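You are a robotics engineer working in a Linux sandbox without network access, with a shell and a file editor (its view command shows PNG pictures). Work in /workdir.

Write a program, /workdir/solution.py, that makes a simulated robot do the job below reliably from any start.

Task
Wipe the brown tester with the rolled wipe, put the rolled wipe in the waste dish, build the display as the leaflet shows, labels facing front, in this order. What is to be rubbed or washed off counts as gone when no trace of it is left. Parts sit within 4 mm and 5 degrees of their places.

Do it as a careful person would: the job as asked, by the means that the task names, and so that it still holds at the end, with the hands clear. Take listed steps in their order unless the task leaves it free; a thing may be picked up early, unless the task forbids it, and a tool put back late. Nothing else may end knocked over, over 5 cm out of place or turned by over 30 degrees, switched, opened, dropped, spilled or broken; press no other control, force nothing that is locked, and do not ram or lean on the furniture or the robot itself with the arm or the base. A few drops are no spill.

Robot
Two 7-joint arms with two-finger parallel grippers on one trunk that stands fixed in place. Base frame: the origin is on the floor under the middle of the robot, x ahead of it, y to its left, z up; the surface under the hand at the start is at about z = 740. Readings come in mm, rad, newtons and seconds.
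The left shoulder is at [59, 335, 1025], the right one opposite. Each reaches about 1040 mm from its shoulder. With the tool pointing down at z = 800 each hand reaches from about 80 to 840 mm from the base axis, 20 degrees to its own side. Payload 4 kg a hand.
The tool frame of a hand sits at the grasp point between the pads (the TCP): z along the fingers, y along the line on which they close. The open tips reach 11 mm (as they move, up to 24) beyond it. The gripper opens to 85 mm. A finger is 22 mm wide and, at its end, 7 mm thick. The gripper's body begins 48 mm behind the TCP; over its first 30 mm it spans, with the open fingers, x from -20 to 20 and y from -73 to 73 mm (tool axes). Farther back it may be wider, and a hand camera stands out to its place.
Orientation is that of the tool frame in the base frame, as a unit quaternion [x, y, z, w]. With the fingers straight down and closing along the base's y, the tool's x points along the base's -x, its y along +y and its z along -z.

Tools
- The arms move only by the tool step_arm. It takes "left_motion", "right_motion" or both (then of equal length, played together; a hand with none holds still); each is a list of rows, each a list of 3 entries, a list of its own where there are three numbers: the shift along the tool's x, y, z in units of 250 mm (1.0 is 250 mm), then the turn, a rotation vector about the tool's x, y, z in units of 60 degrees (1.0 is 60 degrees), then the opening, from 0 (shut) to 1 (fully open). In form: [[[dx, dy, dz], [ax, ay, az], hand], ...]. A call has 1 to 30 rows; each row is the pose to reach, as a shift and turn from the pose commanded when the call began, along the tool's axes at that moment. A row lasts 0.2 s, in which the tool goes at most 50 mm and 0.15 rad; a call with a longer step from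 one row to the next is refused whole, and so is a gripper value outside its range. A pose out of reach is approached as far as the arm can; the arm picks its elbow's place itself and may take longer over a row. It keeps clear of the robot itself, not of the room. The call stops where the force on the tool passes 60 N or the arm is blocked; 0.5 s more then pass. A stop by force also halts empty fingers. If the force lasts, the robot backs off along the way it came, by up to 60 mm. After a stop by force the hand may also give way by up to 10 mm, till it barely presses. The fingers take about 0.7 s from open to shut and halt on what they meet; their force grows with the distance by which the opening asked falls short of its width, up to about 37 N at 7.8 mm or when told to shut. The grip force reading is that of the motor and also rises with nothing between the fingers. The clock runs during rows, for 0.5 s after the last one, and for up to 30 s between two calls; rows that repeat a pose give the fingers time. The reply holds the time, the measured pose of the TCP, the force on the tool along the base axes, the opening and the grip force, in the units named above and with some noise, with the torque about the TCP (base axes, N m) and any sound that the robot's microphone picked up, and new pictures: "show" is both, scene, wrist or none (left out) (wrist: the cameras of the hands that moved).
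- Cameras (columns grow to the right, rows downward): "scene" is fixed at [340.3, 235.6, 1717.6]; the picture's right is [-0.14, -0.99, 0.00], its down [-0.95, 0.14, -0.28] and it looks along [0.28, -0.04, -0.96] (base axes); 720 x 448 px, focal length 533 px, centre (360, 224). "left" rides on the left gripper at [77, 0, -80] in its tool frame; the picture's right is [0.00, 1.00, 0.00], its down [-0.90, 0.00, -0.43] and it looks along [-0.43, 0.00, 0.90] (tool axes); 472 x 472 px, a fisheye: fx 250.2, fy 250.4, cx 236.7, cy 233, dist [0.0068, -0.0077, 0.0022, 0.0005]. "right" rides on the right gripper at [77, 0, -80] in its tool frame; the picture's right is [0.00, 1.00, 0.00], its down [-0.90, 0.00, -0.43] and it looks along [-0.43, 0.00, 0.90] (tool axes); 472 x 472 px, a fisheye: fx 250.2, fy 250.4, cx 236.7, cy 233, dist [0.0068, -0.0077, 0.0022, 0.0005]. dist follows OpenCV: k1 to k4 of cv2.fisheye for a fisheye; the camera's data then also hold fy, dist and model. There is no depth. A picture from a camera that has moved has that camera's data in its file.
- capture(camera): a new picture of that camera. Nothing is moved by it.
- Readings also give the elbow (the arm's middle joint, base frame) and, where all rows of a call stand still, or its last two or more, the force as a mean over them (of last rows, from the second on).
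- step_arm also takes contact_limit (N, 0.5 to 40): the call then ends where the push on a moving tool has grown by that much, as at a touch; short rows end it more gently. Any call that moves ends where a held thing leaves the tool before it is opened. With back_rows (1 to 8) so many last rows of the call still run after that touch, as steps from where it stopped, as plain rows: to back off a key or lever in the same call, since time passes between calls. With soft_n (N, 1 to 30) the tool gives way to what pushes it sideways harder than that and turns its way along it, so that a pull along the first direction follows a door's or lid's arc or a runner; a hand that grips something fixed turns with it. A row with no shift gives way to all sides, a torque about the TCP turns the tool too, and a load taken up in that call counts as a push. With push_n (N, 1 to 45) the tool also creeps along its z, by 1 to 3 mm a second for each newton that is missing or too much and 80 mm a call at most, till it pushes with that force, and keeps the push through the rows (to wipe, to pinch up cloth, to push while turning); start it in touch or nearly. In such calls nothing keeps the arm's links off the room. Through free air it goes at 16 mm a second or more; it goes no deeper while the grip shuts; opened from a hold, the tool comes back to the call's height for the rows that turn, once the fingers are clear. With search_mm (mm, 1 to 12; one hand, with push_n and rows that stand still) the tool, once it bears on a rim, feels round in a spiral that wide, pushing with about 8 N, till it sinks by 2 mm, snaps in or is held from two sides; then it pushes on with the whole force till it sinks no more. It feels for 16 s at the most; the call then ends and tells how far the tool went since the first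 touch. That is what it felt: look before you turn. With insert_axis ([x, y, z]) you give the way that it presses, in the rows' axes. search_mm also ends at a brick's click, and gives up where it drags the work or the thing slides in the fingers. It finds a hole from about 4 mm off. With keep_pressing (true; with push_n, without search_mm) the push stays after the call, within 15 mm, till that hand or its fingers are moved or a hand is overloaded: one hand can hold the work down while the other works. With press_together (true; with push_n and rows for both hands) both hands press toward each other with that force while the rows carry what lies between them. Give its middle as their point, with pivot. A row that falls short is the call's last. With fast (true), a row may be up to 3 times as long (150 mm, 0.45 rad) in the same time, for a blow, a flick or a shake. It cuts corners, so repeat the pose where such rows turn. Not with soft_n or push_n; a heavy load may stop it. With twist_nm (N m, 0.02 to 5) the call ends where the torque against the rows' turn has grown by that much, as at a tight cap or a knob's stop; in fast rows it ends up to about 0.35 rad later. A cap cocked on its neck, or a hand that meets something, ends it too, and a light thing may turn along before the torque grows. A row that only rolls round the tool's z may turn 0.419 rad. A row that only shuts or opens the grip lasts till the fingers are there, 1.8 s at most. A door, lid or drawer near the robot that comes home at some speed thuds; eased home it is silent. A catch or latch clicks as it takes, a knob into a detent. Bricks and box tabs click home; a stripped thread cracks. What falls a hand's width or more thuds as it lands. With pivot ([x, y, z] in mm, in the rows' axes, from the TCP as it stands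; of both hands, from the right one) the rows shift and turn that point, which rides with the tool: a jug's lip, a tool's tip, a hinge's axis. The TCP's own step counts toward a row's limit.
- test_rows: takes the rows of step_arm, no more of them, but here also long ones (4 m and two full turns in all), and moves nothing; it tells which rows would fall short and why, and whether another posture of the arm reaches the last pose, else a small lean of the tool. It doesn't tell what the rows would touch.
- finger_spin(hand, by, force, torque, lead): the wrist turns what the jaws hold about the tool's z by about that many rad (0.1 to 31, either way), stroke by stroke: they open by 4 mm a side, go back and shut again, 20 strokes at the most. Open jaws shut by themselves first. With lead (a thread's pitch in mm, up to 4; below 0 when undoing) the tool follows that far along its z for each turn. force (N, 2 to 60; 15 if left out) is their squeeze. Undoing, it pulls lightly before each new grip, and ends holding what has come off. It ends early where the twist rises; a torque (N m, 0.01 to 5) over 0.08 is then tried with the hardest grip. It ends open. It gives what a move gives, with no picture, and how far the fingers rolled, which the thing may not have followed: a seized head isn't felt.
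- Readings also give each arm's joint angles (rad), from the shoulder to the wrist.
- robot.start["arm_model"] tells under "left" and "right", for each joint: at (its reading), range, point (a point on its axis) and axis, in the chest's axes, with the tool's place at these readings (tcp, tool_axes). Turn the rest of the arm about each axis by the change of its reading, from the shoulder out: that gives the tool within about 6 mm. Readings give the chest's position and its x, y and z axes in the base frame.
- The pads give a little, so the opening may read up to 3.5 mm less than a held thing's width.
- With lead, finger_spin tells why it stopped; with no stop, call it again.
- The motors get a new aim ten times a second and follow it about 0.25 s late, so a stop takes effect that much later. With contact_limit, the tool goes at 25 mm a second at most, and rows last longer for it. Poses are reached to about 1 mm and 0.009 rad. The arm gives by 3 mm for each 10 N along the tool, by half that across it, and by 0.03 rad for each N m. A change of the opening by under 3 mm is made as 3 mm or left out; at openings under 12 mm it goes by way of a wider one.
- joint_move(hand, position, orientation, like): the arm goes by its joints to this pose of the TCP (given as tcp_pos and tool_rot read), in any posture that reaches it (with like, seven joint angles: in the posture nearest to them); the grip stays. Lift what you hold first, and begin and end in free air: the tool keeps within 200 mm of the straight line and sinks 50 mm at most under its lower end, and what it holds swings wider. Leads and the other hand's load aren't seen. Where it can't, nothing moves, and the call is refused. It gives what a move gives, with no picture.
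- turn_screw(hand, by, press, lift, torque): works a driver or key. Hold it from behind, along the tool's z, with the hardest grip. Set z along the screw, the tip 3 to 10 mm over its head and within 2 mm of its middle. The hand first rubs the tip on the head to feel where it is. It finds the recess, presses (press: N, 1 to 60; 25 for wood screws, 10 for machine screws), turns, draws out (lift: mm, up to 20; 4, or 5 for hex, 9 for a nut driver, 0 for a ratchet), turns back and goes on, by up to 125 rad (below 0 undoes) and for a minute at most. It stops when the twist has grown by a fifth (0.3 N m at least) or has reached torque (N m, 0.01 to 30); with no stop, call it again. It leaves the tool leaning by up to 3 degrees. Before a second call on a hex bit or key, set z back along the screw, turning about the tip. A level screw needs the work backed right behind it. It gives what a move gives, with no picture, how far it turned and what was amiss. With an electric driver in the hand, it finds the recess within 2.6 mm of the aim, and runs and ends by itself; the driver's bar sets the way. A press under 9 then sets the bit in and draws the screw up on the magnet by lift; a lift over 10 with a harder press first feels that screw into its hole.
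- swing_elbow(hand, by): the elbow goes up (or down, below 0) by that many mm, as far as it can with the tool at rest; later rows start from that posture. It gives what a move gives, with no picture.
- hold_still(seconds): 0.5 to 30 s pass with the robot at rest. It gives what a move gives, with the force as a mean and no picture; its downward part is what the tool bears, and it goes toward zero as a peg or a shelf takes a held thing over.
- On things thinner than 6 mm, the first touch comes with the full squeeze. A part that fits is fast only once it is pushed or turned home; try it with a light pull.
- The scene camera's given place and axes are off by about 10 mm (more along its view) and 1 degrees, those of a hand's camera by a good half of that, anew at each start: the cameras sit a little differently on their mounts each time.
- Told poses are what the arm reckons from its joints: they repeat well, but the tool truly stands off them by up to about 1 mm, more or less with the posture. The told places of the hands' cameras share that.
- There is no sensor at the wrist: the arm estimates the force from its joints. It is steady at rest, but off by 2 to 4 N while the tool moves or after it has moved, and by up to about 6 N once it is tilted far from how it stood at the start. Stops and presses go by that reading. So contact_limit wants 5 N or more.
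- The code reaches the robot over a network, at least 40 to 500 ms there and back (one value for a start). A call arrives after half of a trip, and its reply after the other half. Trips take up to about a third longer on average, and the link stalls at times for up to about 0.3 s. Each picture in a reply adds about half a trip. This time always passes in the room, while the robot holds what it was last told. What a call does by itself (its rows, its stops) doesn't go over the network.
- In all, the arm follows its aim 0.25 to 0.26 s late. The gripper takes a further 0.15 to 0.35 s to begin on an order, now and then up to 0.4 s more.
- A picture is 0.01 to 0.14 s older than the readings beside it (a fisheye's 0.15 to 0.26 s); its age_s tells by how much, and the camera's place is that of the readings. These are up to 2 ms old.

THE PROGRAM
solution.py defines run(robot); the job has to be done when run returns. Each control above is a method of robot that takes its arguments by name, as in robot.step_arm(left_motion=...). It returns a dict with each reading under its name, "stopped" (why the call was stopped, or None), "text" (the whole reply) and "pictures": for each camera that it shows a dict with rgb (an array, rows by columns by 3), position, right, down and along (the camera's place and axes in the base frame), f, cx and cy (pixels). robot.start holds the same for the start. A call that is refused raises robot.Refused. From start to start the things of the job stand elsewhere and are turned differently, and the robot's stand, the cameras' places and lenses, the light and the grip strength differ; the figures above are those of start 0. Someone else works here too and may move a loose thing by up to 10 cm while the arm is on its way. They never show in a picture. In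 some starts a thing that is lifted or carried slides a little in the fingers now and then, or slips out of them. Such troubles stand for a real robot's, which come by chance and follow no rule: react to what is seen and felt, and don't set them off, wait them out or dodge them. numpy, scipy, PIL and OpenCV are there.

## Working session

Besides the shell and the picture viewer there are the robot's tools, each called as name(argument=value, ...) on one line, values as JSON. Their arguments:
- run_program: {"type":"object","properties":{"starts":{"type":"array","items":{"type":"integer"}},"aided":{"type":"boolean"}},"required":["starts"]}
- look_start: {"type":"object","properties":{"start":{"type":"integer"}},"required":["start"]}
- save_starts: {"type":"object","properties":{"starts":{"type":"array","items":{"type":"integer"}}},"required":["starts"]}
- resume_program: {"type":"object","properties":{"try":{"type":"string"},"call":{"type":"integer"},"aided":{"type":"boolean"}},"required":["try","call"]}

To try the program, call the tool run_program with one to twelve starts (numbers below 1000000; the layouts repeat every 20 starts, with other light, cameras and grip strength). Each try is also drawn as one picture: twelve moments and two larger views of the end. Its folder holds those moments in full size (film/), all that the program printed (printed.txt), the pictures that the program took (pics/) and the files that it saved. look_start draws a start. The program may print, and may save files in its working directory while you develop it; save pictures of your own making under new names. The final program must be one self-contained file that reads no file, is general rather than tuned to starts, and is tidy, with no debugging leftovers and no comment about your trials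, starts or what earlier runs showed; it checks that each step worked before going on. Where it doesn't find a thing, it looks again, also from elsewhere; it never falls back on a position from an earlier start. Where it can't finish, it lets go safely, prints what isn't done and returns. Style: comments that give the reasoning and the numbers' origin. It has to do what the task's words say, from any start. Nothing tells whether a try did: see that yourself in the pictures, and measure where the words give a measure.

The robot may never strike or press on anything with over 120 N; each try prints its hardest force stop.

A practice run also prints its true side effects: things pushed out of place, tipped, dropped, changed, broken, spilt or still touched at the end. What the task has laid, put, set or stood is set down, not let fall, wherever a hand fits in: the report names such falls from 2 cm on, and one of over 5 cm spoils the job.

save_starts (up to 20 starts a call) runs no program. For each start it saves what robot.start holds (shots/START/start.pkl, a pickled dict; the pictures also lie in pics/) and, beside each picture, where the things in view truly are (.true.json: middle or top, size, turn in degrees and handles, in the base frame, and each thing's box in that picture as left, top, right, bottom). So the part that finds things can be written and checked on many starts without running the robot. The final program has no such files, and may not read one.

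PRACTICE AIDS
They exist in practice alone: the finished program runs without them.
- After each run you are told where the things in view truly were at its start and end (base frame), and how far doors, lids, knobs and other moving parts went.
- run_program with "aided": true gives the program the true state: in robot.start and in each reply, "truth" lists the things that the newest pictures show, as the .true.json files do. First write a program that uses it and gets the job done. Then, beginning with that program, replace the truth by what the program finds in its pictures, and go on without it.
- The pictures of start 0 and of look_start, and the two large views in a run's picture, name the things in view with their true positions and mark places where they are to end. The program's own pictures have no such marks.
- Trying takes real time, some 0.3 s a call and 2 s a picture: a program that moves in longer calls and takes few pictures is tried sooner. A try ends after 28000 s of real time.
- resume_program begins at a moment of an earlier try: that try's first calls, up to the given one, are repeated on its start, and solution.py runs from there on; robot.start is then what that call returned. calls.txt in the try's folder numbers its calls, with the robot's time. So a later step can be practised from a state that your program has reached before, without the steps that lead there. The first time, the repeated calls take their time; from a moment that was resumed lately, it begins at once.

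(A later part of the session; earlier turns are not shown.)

run_program(starts=[102,103,104,105,106,107], aided=true)

```text
start 102: the program ran to its end; ended at 1177 s after 457 calls; force stops 0; side effects: none; picture: runs/035_start102/film.png
truly, at the start (base frame, mm): rolled wipe middle [565.0, -316.0, 757.0], its own corners [[562.0, -263.0, 764.0], [558.0, -284.0, 762.0], [574.0, -286.0, 750.0], [575.0, -261.0, 752.0]], 11% lying open; brown tester middle [613.0, -182.0, 801.0], turned -95.0 degrees; display dish top [564.0, 314.0, 752.0], turned -75.0 degrees; side cheek middle [689.0, 424.0, 810.0], turned -75.0 degrees; side cheek middle [665.0, 325.0, 810.0], turned -75.0 degrees; header card middle [745.0, 392.0, 805.0], turned -75.0 degrees; front rail middle [608.0, 356.0, 764.0], turned -75.0 degrees; pink tester middle [765.0, -357.0, 816.0], turned -154.0 degrees; teal tester middle [753.0, -173.0, 816.0], turned -76.0 degrees; orange tester middle [735.0, -258.0, 816.0], turned -83.0 degrees; grey tester middle [657.0, -340.0, 801.0], turned -78.0 degrees; brown tester's flip lid middle [612.0, -181.0, 858.0], turned to -0.0 degrees (shut 0.0, open 150.0); waste dish middle [564.0, 314.0, 762.0], turned -75.0 degrees; grey tester's flip lid middle [657.0, -340.0, 858.0], turned to -0.0 degrees (shut 0.0, open 150.0); display base middle [625.0, 20.0, 763.0], turned -90.0 degrees; orange tester's flip lid middle [734.0, -258.0, 887.0], turned to -0.0 degrees (shut 0.0, open 150.0)
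truly, at the end (base frame, mm): rolled wipe middle [564.0, 306.0, 761.0], its own corners [[554.0, 357.0, 767.0], [556.0, 337.0, 765.0], [550.0, 328.0, 758.0], [543.0, 353.0, 753.0]], 15% lying open; brown tester middle [601.0, 65.0, 807.0], turned -89.0 degrees; display dish top [563.0, 314.0, 752.0], turned -75.0 degrees; side cheek middle [625.0, -87.0, 811.0], turned 0.0 degrees; side cheek middle [625.0, 128.0, 811.0], turned 0.0 degrees; header card middle [677.0, 20.0, 896.0], turned -90.0 degrees; front rail middle [574.0, 20.0, 782.0], turned -90.0 degrees; pink tester middle [648.0, 83.0, 847.0], turned -89.0 degrees; teal tester middle [649.0, 20.0, 847.0], turned -91.0 degrees; orange tester middle [649.0, -43.0, 847.0], turned -90.0 degrees; grey tester middle [601.0, -24.0, 807.0], turned -91.0 degrees; waste dish middle [563.0, 314.0, 762.0], turned -75.0 degrees; parts board middle [643.0, 365.0, 751.0], turned -75.0 degrees; parts board middle [660.0, -260.0, 744.0], turned -88.0 degrees
truly, parts that move: brown tester's flip lid turns from 0 (shut) to 150 (open) degrees: -0 at the start, -0 to -0 on the way, -0 at the end; grey tester's flip lid turns from 0 (shut) to 150 (open) degrees: -0 at the start, -0 to -0 on the way, -0 at the end; orange tester's flip lid turns from 0 (shut) to 150 (open) degrees: -0 at the start, -0 to -0 on the way, -0 at the end; pink tester's flip lid turns from 0 (shut) to 150 (open) degrees: -0 at the start, -0 to -0 on the way, -0 at the end; teal tester's flip lid turns from 0 (shut) to 150 (open) degrees: -0 at the start, -0 to -0 on the way, -0 at the end

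start 103: the program ran to its end; ended at 1784 s after 659 calls; force stops 0; side effects: display grey on the floor; picture: runs/035_start103/film.png
truly, at the start (base frame, mm): rolled wipe middle [527.0, -314.0, 757.0], its own corners [[525.0, -262.0, 764.0], [521.0, -282.0, 762.0], [536.0, -285.0, 749.0], [538.0, -260.0, 752.0]], 12% lying open; brown tester middle [575.0, -180.0, 801.0], turned -96.0 degrees; display dish top [540.0, 311.0, 752.0], turned -91.0 degrees; side cheek middle [690.0, 384.0, 810.0], turned -91.0 degrees; side cheek middle [641.0, 294.0, 810.0], turned -91.0 degrees; header card middle [735.0, 338.0, 805.0], turned -91.0 degrees; front rail middle [594.0, 340.0, 764.0], turned -91.0 degrees; pink tester middle [719.0, -342.0, 816.0], turned -98.0 degrees; teal tester middle [715.0, -172.0, 816.0], turned -77.0 degrees; orange tester middle [697.0, -258.0, 816.0], turned -84.0 degrees; grey tester middle [619.0, -339.0, 801.0], turned -79.0 degrees; grey tester's flip lid middle [619.0, -339.0, 858.0], turned to -0.0 degrees (shut 0.0, open 150.0); brown tester's flip lid middle [575.0, -180.0, 858.0], turned to -0.0 degrees (shut 0.0, open 150.0); orange tester's flip lid middle [696.0, -258.0, 887.0], turned to -0.0 degrees (shut 0.0, open 150.0); pink tester's flip lid middle [718.0, -342.0, 887.0], turned to -0.0 degrees (shut 0.0, open 150.0); teal tester's flip lid middle [715.0, -172.0, 887.0], turned to -0.0 degrees (shut 0.0, open 150.0)
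truly, at the end (base frame, mm): rolled wipe middle [541.0, 305.0, 762.0], its own corners [[545.0, 357.0, 765.0], [538.0, 338.0, 764.0], [517.0, 330.0, 762.0], [531.0, 356.0, 753.0]], 14% lying open; brown tester middle [601.0, 65.0, 807.0], turned -89.0 degrees; display dish top [546.0, 312.0, 752.0], turned -91.0 degrees; side cheek middle [625.0, -88.0, 811.0], turned 0.0 degrees; side cheek middle [625.0, 128.0, 811.0], turned 0.0 degrees; header card middle [677.0, 20.0, 896.0], turned -90.0 degrees; front rail middle [573.0, 20.0, 782.0], turned -90.0 degrees; pink tester middle [649.0, 84.0, 847.0], turned -90.0 degrees; teal tester middle [649.0, 20.0, 847.0], turned -91.0 degrees; orange tester middle [648.0, -43.0, 847.0], turned -89.0 degrees; grey tester middle [-115.0, -424.0, 17.0], turned -60.0 degrees; waste dish middle [546.0, 312.0, 762.0], turned -91.0 degrees; parts board middle [637.0, 340.0, 751.0], turned -91.0 degrees; parts board middle [622.0, -259.0, 744.0], turned -89.0 degrees
truly, parts that move: grey tester's flip lid turns from 0 (shut) to 150 (open) degrees: -0 at the start, -0 to -0 on the way, -0 at the end; brown tester's flip lid turns from 0 (shut) to 150 (open) degrees: -0 at the start, -0 to -0 on the way, -0 at the end; orange tester's flip lid turns from 0 (shut) to 150 (open) degrees: -0 at the start, -0 to -0 on the way, -0 at the end; pink tester's flip lid turns from 0 (shut) to 150 (open) degrees: -0 at the start, -0 to -0 on the way, -0 at the end; teal tester's flip lid turns from 0 (shut) to 150 (open) degrees: -0 at the start, -0 to -0 on the way, -0 at the end
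Stopped: the grey can't be found. Not done: set the grey in the display; check the display.
Not confirmed: dust may be left on a side of the brown tester.

start 104: the program ran to its end; ended at 1344 s after 510 calls; force stops 0; side effects: none; picture: runs/035_start104/film.png
truly, at the start (base frame, mm): rolled wipe middle [550.0, -322.0, 757.0], its own corners [[550.0, -270.0, 764.0], [545.0, -290.0, 762.0], [560.0, -293.0, 749.0], [562.0, -268.0, 752.0]], 11% lying open; brown tester middle [603.0, -208.0, 801.0], turned -50.0 degrees; display dish top [557.0, 302.0, 752.0], turned -88.0 degrees; side cheek middle [703.0, 381.0, 810.0], turned -88.0 degrees; side cheek middle [658.0, 290.0, 810.0], turned -88.0 degrees; header card middle [751.0, 337.0, 805.0], turned -88.0 degrees; front rail middle [610.0, 333.0, 764.0], turned -88.0 degrees; pink tester middle [741.0, -356.0, 816.0], turned -99.0 degrees; teal tester middle [743.0, -186.0, 816.0], turned -78.0 degrees; orange tester middle [722.0, -271.0, 816.0], turned -85.0 degrees; grey tester middle [641.0, -350.0, 801.0], turned -80.0 degrees; brown tester's flip lid middle [603.0, -208.0, 858.0], turned to -0.0 degrees (shut 0.0, open 150.0); grey tester's flip lid middle [641.0, -350.0, 858.0], turned to -0.0 degrees (shut 0.0, open 150.0); orange tester's flip lid middle [721.0, -271.0, 887.0], turned to -0.0 degrees (shut 0.0, open 150.0); teal tester's flip lid middle [742.0, -186.0, 887.0], turned to -0.0 degrees (shut 0.0, open 150.0); pink tester's flip lid middle [740.0, -356.0, 887.0], turned to -0.0 degrees (shut 0.0, open 150.0)
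truly, at the end (base frame, mm): rolled wipe middle [553.0, 295.0, 761.0], its own corners [[547.0, 348.0, 766.0], [548.0, 328.0, 762.0], [538.0, 319.0, 756.0], [529.0, 340.0, 752.0]], 15% lying open; brown tester middle [601.0, 65.0, 807.0], turned -88.0 degrees; display dish top [554.0, 302.0, 752.0], turned -88.0 degrees; side cheek middle [625.0, -88.0, 811.0], turned 0.0 degrees; side cheek middle [625.0, 128.0, 811.0], turned 0.0 degrees; header card middle [677.0, 20.0, 896.0], turned -90.0 degrees; front rail middle [574.0, 20.0, 782.0], turned -90.0 degrees; pink tester middle [647.0, 84.0, 847.0], turned -90.0 degrees; teal tester middle [649.0, 20.0, 847.0], turned -91.0 degrees; orange tester middle [649.0, -44.0, 847.0], turned -89.0 degrees; grey tester middle [602.0, -24.0, 807.0], turned -90.0 degrees; waste dish middle [554.0, 302.0, 762.0], turned -88.0 degrees; parts board middle [646.0, 334.0, 751.0], turned -89.0 degrees; parts board middle [647.0, -270.0, 744.0], turned -90.0 degrees
truly, parts that move: brown tester's flip lid turns from 0 (shut) to 150 (open) degrees: -0 at the start, -0 to -0 on the way, -0 at the end; grey tester's flip lid turns from 0 (shut) to 150 (open) degrees: -0 at the start, -0 to -0 on the way, -0 at the end; orange tester's flip lid turns from 0 (shut) to 150 (open) degrees: -0 at the start, -0 to -0 on the way, -0 at the end; teal tester's flip lid turns from 0 (shut) to 150 (open) degrees: -0 at the start, -0 to -0 on the way, -0 at the end; pink tester's flip lid turns from 0 (shut) to 150 (open) degrees: -0 at the start, -0 to -0 on the way, -0 at the end
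Not confirmed: dust may be left on a side of the brown tester.

start 105: the program ran to its end; ended at 1199 s after 471 calls; force stops 0; side effects: none; picture: runs/035_start105/film.png
truly, at the start (base frame, mm): rolled wipe middle [561.0, -118.0, 757.0], its own corners [[565.0, -66.0, 764.0], [558.0, -85.0, 762.0], [573.0, -89.0, 749.0], [577.0, -65.0, 752.0]], 11% lying open; brown tester middle [624.0, 10.0, 801.0], turned -102.0 degrees; display dish top [530.0, 478.0, 752.0], turned -91.0 degrees; side cheek middle [680.0, 551.0, 810.0], turned -91.0 degrees; side cheek middle [631.0, 462.0, 810.0], turned -91.0 degrees; header card middle [725.0, 505.0, 805.0], turned -91.0 degrees; front rail middle [584.0, 507.0, 764.0], turned -91.0 degrees; pink tester middle [748.0, -168.0, 816.0], turned -104.0 degrees; teal tester middle [764.0, 1.0, 816.0], turned -83.0 degrees; orange tester middle [723.0, -91.0, 816.0], turned -167.0 degrees; grey tester middle [649.0, -153.0, 801.0], turned -85.0 degrees; grey tester's flip lid middle [648.0, -154.0, 858.0], turned to -0.0 degrees (shut 0.0, open 150.0); brown tester's flip lid middle [624.0, 10.0, 858.0], turned to -0.0 degrees (shut 0.0, open 150.0); orange tester's flip lid middle [723.0, -91.0, 887.0], turned to -0.0 degrees (shut 0.0, open 150.0); pink tester's flip lid middle [747.0, -168.0, 887.0], turned to -0.0 degrees (shut 0.0, open 150.0); waste dish middle [530.0, 478.0, 762.0], turned -91.0 degrees
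truly, at the end (base frame, mm): rolled wipe middle [527.0, 473.0, 762.0], its own corners [[527.0, 526.0, 765.0], [526.0, 505.0, 767.0], [519.0, 499.0, 759.0], [515.0, 523.0, 752.0]], 13% lying open; brown tester middle [601.0, 265.0, 807.0], turned -90.0 degrees; display dish top [528.0, 478.0, 752.0], turned -91.0 degrees; side cheek middle [625.0, 111.0, 811.0], turned 0.0 degrees; side cheek middle [626.0, 328.0, 811.0], turned 0.0 degrees; header card middle [677.0, 220.0, 896.0], turned -90.0 degrees; front rail middle [574.0, 219.0, 782.0], turned -90.0 degrees; pink tester middle [648.0, 284.0, 847.0], turned -92.0 degrees; teal tester middle [649.0, 219.0, 847.0], turned -93.0 degrees; orange tester middle [648.0, 156.0, 847.0], turned -93.0 degrees; grey tester middle [600.0, 173.0, 807.0], turned -90.0 degrees; waste dish middle [528.0, 478.0, 762.0], turned -91.0 degrees; parts board middle [620.0, 507.0, 751.0], turned -91.0 degrees; pink tester's flip lid middle [647.0, 284.0, 918.0], turned to -0.0 degrees (shut 0.0, open 150.0); brown tester's flip lid middle [601.0, 265.0, 864.0], turned to -0.0 degrees (shut 0.0, open 150.0); teal tester's flip lid middle [648.0, 219.0, 918.0], turned to -0.0 degrees (shut 0.0, open 150.0)
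truly, parts that move: grey tester's flip lid turns from 0 (shut) to 150 (open) degrees: -0 at the start, -0 to 0.1 on the way, -0 at the end; brown tester's flip lid turns from 0 (shut) to 150 (open) degrees: -0 at the start, -0 to 0.1 on the way, -0 at the end; orange tester's flip lid turns from 0 (shut) to 150 (open) degrees: -0 at the start, -0 to -0 on the way, -0 at the end; pink tester's flip lid turns from 0 (shut) to 150 (open) degrees: -0 at the start, -0 to -0 on the way, -0 at the end; teal tester's flip lid turns from 0 (shut) to 150 (open) degrees: -0 at the start, -0 to -0 on the way, -0 at the end

start 106: the program ran to its end; ended at 1109 s after 446 calls; force stops 0; side effects: none; picture: runs/035_start106/film.png
truly, at the start (base frame, mm): rolled wipe middle [524.0, -355.0, 757.0], its own corners [[518.0, -303.0, 764.0], [516.0, -323.0, 762.0], [531.0, -325.0, 749.0], [531.0, -300.0, 752.0]], 11% lying open; brown tester middle [575.0, -202.0, 801.0], turned 71.0 degrees; display dish top [549.0, 306.0, 752.0], turned -103.0 degrees; side cheek middle [711.0, 345.0, 810.0], turned -103.0 degrees; side cheek middle [644.0, 268.0, 810.0], turned -103.0 degrees; header card middle [746.0, 291.0, 805.0], turned -103.0 degrees; front rail middle [608.0, 323.0, 764.0], turned -103.0 degrees; pink tester middle [718.0, -368.0, 816.0], turned -93.0 degrees; teal tester middle [701.0, -199.0, 816.0], turned -72.0 degrees; orange tester middle [678.0, -281.0, 816.0], turned -8.0 degrees; grey tester middle [618.0, -373.0, 801.0], turned -74.0 degrees; grey tester's flip lid middle [618.0, -373.0, 858.0], turned to -0.0 degrees (shut 0.0, open 150.0); orange tester's flip lid middle [678.0, -281.0, 887.0], turned to -0.0 degrees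 (shut 0.0, open 150.0); brown tester's flip lid middle [575.0, -203.0, 858.0], turned to -0.0 degrees (shut 0.0, open 150.0); pink tester's flip lid middle [717.0, -368.0, 887.0], turned to -0.0 degrees (shut 0.0, open 150.0); teal tester's flip lid middle [700.0, -199.0, 887.0], turned to -0.0 degrees (shut 0.0, open 150.0)
truly, at the end (base frame, mm): rolled wipe middle [547.0, 304.0, 763.0], its own corners [[561.0, 354.0, 767.0], [554.0, 336.0, 766.0], [534.0, 333.0, 753.0], [556.0, 352.0, 754.0]], 13% lying open; brown tester middle [601.0, 66.0, 807.0], turned -89.0 degrees; display dish top [548.0, 306.0, 752.0], turned -103.0 degrees; side cheek middle [626.0, -88.0, 811.0], turned 0.0 degrees; side cheek middle [625.0, 128.0, 811.0], turned 0.0 degrees; header card middle [678.0, 20.0, 896.0], turned -90.0 degrees; front rail middle [574.0, 20.0, 782.0], turned -90.0 degrees; pink tester middle [648.0, 84.0, 847.0], turned -90.0 degrees; teal tester middle [649.0, 20.0, 847.0], turned -90.0 degrees; orange tester middle [648.0, -43.0, 847.0], turned -88.0 degrees; grey tester middle [601.0, -25.0, 807.0], turned -90.0 degrees; waste dish middle [548.0, 306.0, 762.0], turned -103.0 degrees; parts board middle [615.0, -293.0, 744.0], turned -84.0 degrees; parts board middle [644.0, 315.0, 751.0], turned -103.0 degrees
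truly, parts that move: grey tester's flip lid turns from 0 (shut) to 150 (open) degrees: -0 at the start, -0 to -0 on the way, -0 at the end; orange tester's flip lid turns from 0 (shut) to 150 (open) degrees: -0 at the start, -0 to -0 on the way, -0 at the end; brown tester's flip lid turns from 0 (shut) to 150 (open) degrees: -0 at the start, -0 to -0 on the way, -0 at the end; pink tester's flip lid turns from 0 (shut) to 150 (open) degrees: -0 at the start, -0 to -0 on the way, -0 at the end; teal tester's flip lid turns from 0 (shut) to 150 (open) degrees: -0 at the start, -0 to -0 on the way, -0 at the end

start 107: the program ran to its end; ended at 1130 s after 453 calls; force stops 0; side effects: none; picture: runs/035_start107/film.png
truly, at the start (base frame, mm): rolled wipe middle [509.0, -334.0, 757.0], its own corners [[503.0, -282.0, 764.0], [501.0, -302.0, 762.0], [515.0, -304.0, 749.0], [516.0, -279.0, 752.0]], 11% lying open; brown tester middle [549.0, -198.0, 801.0], turned -92.0 degrees; display dish top [511.0, 313.0, 752.0], turned -95.0 degrees; side cheek middle [666.0, 374.0, 810.0], turned -95.0 degrees; side cheek middle [610.0, 289.0, 810.0], turned -95.0 degrees; header card middle [708.0, 325.0, 805.0], turned -95.0 degrees; front rail middle [568.0, 338.0, 764.0], turned -95.0 degrees; pink tester middle [702.0, -351.0, 816.0], turned -94.0 degrees; teal tester middle [685.0, -200.0, 816.0], turned 102.0 degrees; orange tester middle [667.0, -283.0, 816.0], turned -22.0 degrees; grey tester middle [602.0, -354.0, 801.0], turned -75.0 degrees; brown tester's flip lid middle [549.0, -198.0, 858.0], turned to -0.0 degrees (shut 0.0, open 150.0); grey tester's flip lid middle [601.0, -354.0, 858.0], turned to -0.0 degrees (shut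 0.0, open 150.0); orange tester's flip lid middle [667.0, -283.0, 887.0], turned to -0.0 degrees (shut 0.0, open 150.0); display base middle [625.0, 20.0, 763.0], turned -90.0 degrees; pink tester's flip lid middle [701.0, -351.0, 887.0], turned to -0.0 degrees (shut 0.0, open 150.0)
truly, at the end (base frame, mm): rolled wipe middle [507.0, 314.0, 762.0], its own corners [[518.0, 363.0, 765.0], [506.0, 347.0, 769.0], [518.0, 342.0, 752.0], [532.0, 363.0, 755.0]], 12% lying open; brown tester middle [601.0, 65.0, 807.0], turned -90.0 degrees; display dish top [510.0, 313.0, 752.0], turned -95.0 degrees; side cheek middle [624.0, -88.0, 811.0], turned 0.0 degrees; side cheek middle [625.0, 128.0, 811.0], turned 0.0 degrees; header card middle [677.0, 20.0, 896.0], turned -90.0 degrees; front rail middle [573.0, 21.0, 782.0], turned -90.0 degrees; pink tester middle [648.0, 84.0, 847.0], turned -90.0 degrees; teal tester middle [650.0, 19.0, 847.0], turned -90.0 degrees; orange tester middle [648.0, -44.0, 847.0], turned -89.0 degrees; grey tester middle [600.0, -24.0, 807.0], turned -90.0 degrees; waste dish middle [510.0, 313.0, 762.0], turned -95.0 degrees; parts board middle [603.0, 335.0, 751.0], turned -95.0 degrees; parts board middle [600.0, -274.0, 744.0], turned -85.0 degrees
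truly, parts that move: brown tester's flip lid turns from 0 (shut) to 150 (open) degrees: -0 at the start, -0 to -0 on the way, -0 at the end; grey tester's flip lid turns from 0 (shut) to 150 (open) degrees: -0 at the start, -0 to -0 on the way, -0 at the end; orange tester's flip lid turns from 0 (shut) to 150 (open) degrees: -0 at the start, -0 to -0 on the way, -0 at the end; pink tester's flip lid turns from 0 (shut) to 150 (open) degrees: -0 at the start, -0 to -0 on the way, -0 at the end; teal tester's flip lid turns from 0 (shut) to 150 (open) degrees: -0 at the start, -0 to -0 on the way, -0 at the end
```

```bash
cd /workdir; for d in runs/035_*; do echo "== $d"; grep -E "EXC|DROPPED|REFUSED|RECOVER|INSPECT \w+( cheek)? False|CHECK False" $d/log.txt | cut -c1-170 | head -12; done; cat lg.sh sh.sh
```

```text
== runs/035_start102
 336.5 #130 SIDE_IS_CLEAN CHECK False
== runs/035_start103
 411.1 #161 SIDE_IS_CLEAN CHECK False
 433.0 #169 SIDE_IS_CLEAN CHECK False
 455.4 #177 SIDE_IS_CLEAN CHECK False
 710.1 #289 EXC in install Moved the rail is not where it was
 722.9 #295 RECOVER done
1094.8 #448 DROPPED grey carry/place/travel/play [array([ 451.5,  521. , 1010.9]), array([ 560.6, -219.4,  928. ])]
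1094.8 #448 EXC in install Dropped the grey is not where it was
1188.8 #481 RECOVER done
1188.8 #481 EXC in plan NoGrip the grey can't be gripped
1188.8 #481 EXC in install NoGrip the grey can't be gripped
1374.6 #532 EXC in find_again Trouble the grey can't be found
1374.6 #532 EXC in recover Trouble the grey can't be found
== runs/035_start104
 333.4 #127 EXC in gauge Trouble the brown is not seen well in the fingers
 333.4 #127 EXC in side_is_clean Trouble the brown is not seen well in the fingers
 333.4 #127 EXC in wipe_sides Trouble the brown is not seen well in the fingers
 333.4 #127 RECOVER done
 501.1 #191 SIDE_IS_CLEAN CHECK False
 533.5 #201 SIDE_IS_CLEAN CHECK False
 565.7 #211 SIDE_IS_CLEAN CHECK False
== runs/035_start105
1044.5 #421 REFUSED joint_move it found no way there; nothing moved
1051.4 #422 EXC in install NoWay the left arm has no free way to [ 643. -154.  913.]
1072.6 #426 RECOVER done
== runs/035_start106
== runs/035_start107
#!/bin/bash
# lg.sh run [width] [pattern]: the main events of a log
grep -E "${3:-PLAN|HAND_OVER|INJECT|RELOCATE|CHECK|DROPPED|joint_move|GAUGE|INSPECT|EXC|TRUTH|REFUSED|FIND_AGAIN|stopped|END|reach|click|thud|TOUCH|done}" /workdir/runs/$1/log.txt | grep -v "as was asked" | sed -E "s/\{'contact_limit': ([0-9]+)\}/cl\1/; s/REFIT_FROM_TWO_SIDES //; s/IS_SEATED //; s/ +/ /g; s/^ ?[0-9.]+ //" | cut -c1-${2:-170}
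#!/bin/bash
# sh.sh run from to [width]: log lines of calls from..to
awk -v a=$2 -v b=$3 '{n=substr($2,2)+0; if(n>=a&&n<=b)print}' /workdir/runs/$1/log.txt | grep -v "pic [0-9]* [lr]" | grep -v "${5:-XXXX}" | sed -E "s/\{'contact_limit': ([0-9]+)\}/cl\1/; s/ +/ /g; s/stops so far.*stopped/STOP/; s/stopped in row ([0-9]+) .*as much as was asked.*/TOUCH\1/; s/^ ?[0-9.]+ //; s/ tester//; s/refit_from_two_sides/r2/; s/\[ /[/g" | cut -c1-${4:-150}
```

```bash
cd /workdir; ./sh.sh 035_start103 444 535 190 "FIT\|snap" | head -70
```

```text
#444 settle/move R2 [612.8 -340.7 853.8] o71.3 F[0.2 0.6 -0.5] q[-0.7 0.9 -1.1 1.8 1.3 0.7 -0.8] 
#445 settle/move R2 [613.7 -341.1 853.3] o71.3 F[-0.3 0.7 -0.3] q[-0.7 0.9 -1.1 1.8 1.3 0.7 -0.8] 
#446 grasp/set_opening R1 [613.6 -341.1 853.6] o54.3 F[-0.1 0.5 -0.1] q[-0.7 0.9 -1.1 1.8 1.3 0.7 -0.8] 
#447 pick/move R5 [613.2 -340.2 881.5] o54.3 F[-0.2 2.4 -1.8] q[-0.8 0.9 -1.2 1.8 1.2 0.8 -0.7] 
#447 TRUTH grey [619.0, -339.0, 801.0] -79.0 -> [619.0, -339.0, 828.0] -79.0 tilt 0
#448 DROPPED grey carry/place/travel/play [array([451.5, 521. , 1010.9]), array([560.6, -219.4, 928. ])]
#448 EXC in install Dropped the grey is not where it was
#449 look/travel R10 [419.9 -131.5 943. ] o85.3 F[-0.8 2.6 0. ] q[0.3 0.7 -0.9 1.8 1. 1.5 -1.6] heard: thud, thud
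#449 TRUTH grey [619.0, -339.0, 828.0] -79.0 -> [-115.0, -424.0, 17.0] -60.0 tilt 91
#451 look/travel R20 [481.2 -316. 980.7] o85.3 F[-0.6 1.9 -0.7] q[-1.1 0.9 -1.8 2.1 1.2 1.1 0.4] 
#453 look/travel R8 [543.8 -401.1 926.4] o85.3 F[-0.8 0. -1.8] q[-1.1 1.4 -1.8 1.5 0.9 1.4 1.1] 
#454 RELOCATE grey 115 False (565.9 -219.4 748.0 y-82.2 t0.0)
#455 sweep/travel R27 [522.5 -355.3 992.1] o85.3 F[0.3 1.2 -1. ] q[-0.7 0.6 -1. 1.5 0.4 1.3 -1.6] 
#456 sweep/travel R5 [520. -350.2 999.6] o85.3 F[-0.1 2.4 -0.3] q[-0.6 0.5 -0.8 1.5 0.4 1.3 -1.9] 
#458 sweep/travel R11 [569.8 -179.8 999.4] o85.3 F[-0.9 1.7 0.5] q[-0.2 0.7 -0.9 1.3 0.6 1.3 -1.8] 
#460 sweep/travel R11 [539.5 0.2 1000.2] o85.3 F[-0.3 1.7 -0.8] q[0.1 0.7 -0.9 1.2 0.6 1.3 -2. ] 
#462 sweep/travel R14 [599.8 -129.8 1000. ] o85.3 F[0.5 1.1 0.1] q[-0.1 0.9 -1.2 1.1 0.8 1.5 -0.5] 
#464 sweep/travel R16 [560. -59.9 1000. ] o85.3 F[-0.1 1.7 -0.4] q[-0.1 0.9 -1.5 1.3 1. 1.5 0.7] 
#466 sweep/travel R11 [449.9 -199.9 999.6] o85.3 F[-0.4 3.4 -0.3] q[-0.7 0.8 -1.8 2. 1.1 1.2 0.5] 
#467 RELOCATE grey 200 False (565.9 -219.4 748.0 y-82.2 t0.0)
#468 park/travel R25 [450.4 -465.8 1007.9] o85.3 F[1. 1.4 0.2] q[-1.2 0.5 -1.2 1.7 0.5 1.3 -1. ] 
#469 park/travel R7 [450.5 -520.6 1009.7] o85.3 F[-0.3 0.8 -1.5] q[-1.1 0.5 -1. 1.5 0.4 1.3 -1.4] 
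#470 sweep/travel L8 [520.4 619.6 1000.5] o14.0 F[-2.9 0.5 -0.6] q[-1. 0.7 -0.9 1.2 0.5 1.5 -1.9] 
#472 sweep/travel L11 [570. 449.2 1000. ] o14.0 F[-2.5 0.3 -1.2] q[-0.8 0.7 -1. 1.4 0.6 1.3 -1.8] 
#474 sweep/travel L11 [539.2 269.4 1000.5] o14.0 F[-0.6 1.3 0.7] q[-0.6 0.6 -1.1 1.6 0.6 1.1 -2.1] 
#476 sweep/travel L14 [599.7 399.4 999.9] o14.0 F[-3.4 0.4 -0.9] q[-0.7 0.9 -1.3 1.3 0.9 1.5 -0.6] 
#478 sweep/travel L16 [559.3 329.4 1000.7] o14.0 F[-1.1 0.2 0.3] q[-0.7 0.9 -1.6 1.5 1.1 1.5 0.6] 
#480 sweep/travel L11 [449.9 469.9 999.8] o14.0 F[-3.3 1.4 0.9] q[-1.3 0.9 -1.9 2. 1.2 1.4 0.5] 
#481 RELOCATE grey 330 True (908.8 -131.7 785.3 y22.5 t83.2)
#481 FIND_AGAIN grey(908.8 -131.7 785.3 y22.5 t83.2)
#481 RECOVER done
#481 EXC in plan NoGrip the grey can't be gripped
#481 EXC in install NoGrip the grey can't be gripped
#482 park/travel L27 [450.2 519.5 1010. ] o14.0 F[-2.1 0.1 0.4] q[-1.2 0.6 -1.2 1.6 0.5 1.4 -1.5] 
#483 drag/travel R29 [879.3 -80.8 883.3] o0.0 F[-1.9 1.2 0.9] q[0.1 1.3 -1.2 0.5 1.2 1.1 0.8] 
#484 drag/move cl7 R11 [878.2 -80.6 827.5] o0.0 F[-0.5 3. 0.1] q[0.1 1.4 -1.2 0.6 1.3 1. 0.7] TOUCH9
#484 TRUTH leaflet [942.0, -49.0, 873.0] -72.0 -> [953.0, -46.0, 873.0] -72.0 tilt 0
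#485 drag/move R10 [828.9 -80.3 826.7] o0.0 F[-0.9 2.1 0.1] q[-0. 1.3 -1.1 0.9 1.3 0.9 0.5] 
#486 drag/lift R4 [828.5 -80.1 886.6] o0.0 F[0.3 1.8 0.9] q[-0. 1.2 -1.1 0.9 1.3 1. 0.5] 
#486 DRAG done
#487 look/travel R13 [782.9 -130.5 1008.7] o85.3 F[-0.9 2.5 -0.1] q[0.2 1. -1. 0.7 1.4 1.5 1.3] 
#489 look/travel R7 [809.4 -220.5 997.5] o85.3 F[-2.5 2.8 -0.1] q[-0.2 1.1 -1.3 0.8 1.1 1.3 1.5] 
#491 look/travel R11 [803.7 -301.1 932.4] o85.3 F[-1.2 1.2 -0.5] q[-0.5 1.3 -1.5 0.7 0.9 1.3 1.4] 
#492 RELOCATE grey 115 False (858.8 -131.7 785.3 y22.5 t83.2)
#493 sweep/travel R27 [549.3 -345.6 992.5] o85.3 F[-0.5 1. -0.8] q[-0.5 0.6 -0.8 1.4 0.4 1.3 -1.5] 
#494 sweep/travel R5 [520.6 -350.8 998.9] o85.3 F[0.6 2.8 -1. ] q[-0.5 0.5 -0.7 1.5 0.3 1.3 -1.9] 
#496 sweep/travel R11 [570. -180. 999.4] o85.3 F[-2.5 0. -0.8] q[-0.2 0.6 -0.8 1.3 0.5 1.3 -1.7] 
#498 sweep/travel R11 [539.3 -0.6 999.4] o85.3 F[-0.8 2.7 -1.5] q[0.2 0.7 -0.8 1.2 0.6 1.2 -1.9] 
#500 sweep/travel R14 [600. -130.3 999.5] o85.3 F[0. 1.8 -0.9] q[-0.1 0.8 -1.1 1.1 0.8 1.5 -0.5] 
#502 sweep/travel R16 [559.6 -60.3 999.1] o85.3 F[0. 1.4 -0.8] q[-0.1 0.9 -1.4 1.3 1. 1.5 0.8] 
#504 sweep/travel R11 [450.3 -200.4 998.8] o85.3 F[-0.5 0.8 -0.5] q[-0.8 0.7 -1.8 2. 1. 1.2 0.6] 
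#505 RELOCATE grey 200 False (858.8 -131.7 785.3 y22.5 t83.2)
#506 park/travel R25 [450.4 -465.5 1007.7] o85.3 F[-2. 2.2 -0.7] q[-1.1 0.5 -1.1 1.7 0.4 1.2 -1. ] 
#507 park/travel R7 [450.4 -520.6 1008.8] o85.3 F[1.1 2.3 -0.8] q[-1.1 0.5 -0.9 1.6 0.4 1.3 -1.4] 
#508 sweep/travel L8 [520.3 619.7 999.7] o14.0 F[-1.7 0.8 -1. ] q[-1. 0.7 -0.9 1.2 0.5 1.5 -1.9] 
#510 sweep/travel L11 [569.6 449.3 1000.7] o14.0 F[-2.1 0.4 0.7] q[-0.8 0.7 -1. 1.4 0.6 1.3 -1.9] 
#512 sweep/travel L11 [539.6 270. 1000.4] o14.0 F[-2.4 0.1 0.1] q[-0.6 0.6 -1.1 1.6 0.6 1.2 -2.1] 
#514 sweep/travel L14 [599.7 399.3 1000.4] o14.0 F[-1.8 0.9 0.4] q[-0.7 0.9 -1.3 1.3 0.9 1.5 -0.6] 
#516 sweep/travel L16 [560.1 329.5 1000.3] o14.0 F[-1.4 -0.3 -0.8] q[-0.7 1. -1.7 1.5 1.1 1.5 0.6] 
#518 sweep/travel L11 [449.9 469.2 999.8] o14.0 F[-1.8 0.3 1.1] q[-1.3 0.9 -1.9 2. 1.2 1.4 0.5] 
#519 RELOCATE grey 330 False (858.8 -131.7 785.3 y22.5 t83.2)
#520 sweep/travel L25 [508. 593.2 1000.1] o14.0 F[-2.4 -0.1 -0.4] q[-1.1 0.8 -1.2 1.3 0.7 1.4 -1.5] 
#521 sweep/travel L7 [520.6 619.6 1000.2] o14.0 F[-1.9 -0.4 -1.1] q[-1. 0.8 -1. 1.2 0.6 1.5 -2. ] 
#523 sweep/travel L11 [569.7 449.3 1000.7] o14.0 F[-2.2 -1.6 0.6] q[-0.8 0.7 -1.1 1.4 0.7 1.4 -1.9] 
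#525 sweep/travel L11 [540.1 269.1 1001. ] o14.0 F[-2.6 0.2 -0.8] q[-0.6 0.6 -1.2 1.6 0.7 1.2 -2.1] 
#527 sweep/travel L14 [600.1 399.1 1000. ] o14.0 F[-1.8 0.1 -1. ] q[-0.7 0.9 -1.4 1.3 0.9 1.6 -0.6] 
#529 sweep/travel L16 [559.8 329.4 1000.4] o14.0 F[-1.2 -0.1 0.8] q[-0.7 1. -1.7 1.5 1.1 1.6 0.5] 
#531 sweep/travel L11 [449.7 469.6 999.6] o14.0 F[-2.9 -0.4 1.7] q[-1.3 1. -2. 2. 1.2 1.5 0.4] 
#532 EXC in find_again Trouble the grey can't be found
#532 EXC in recover Trouble the grey can't be found
```

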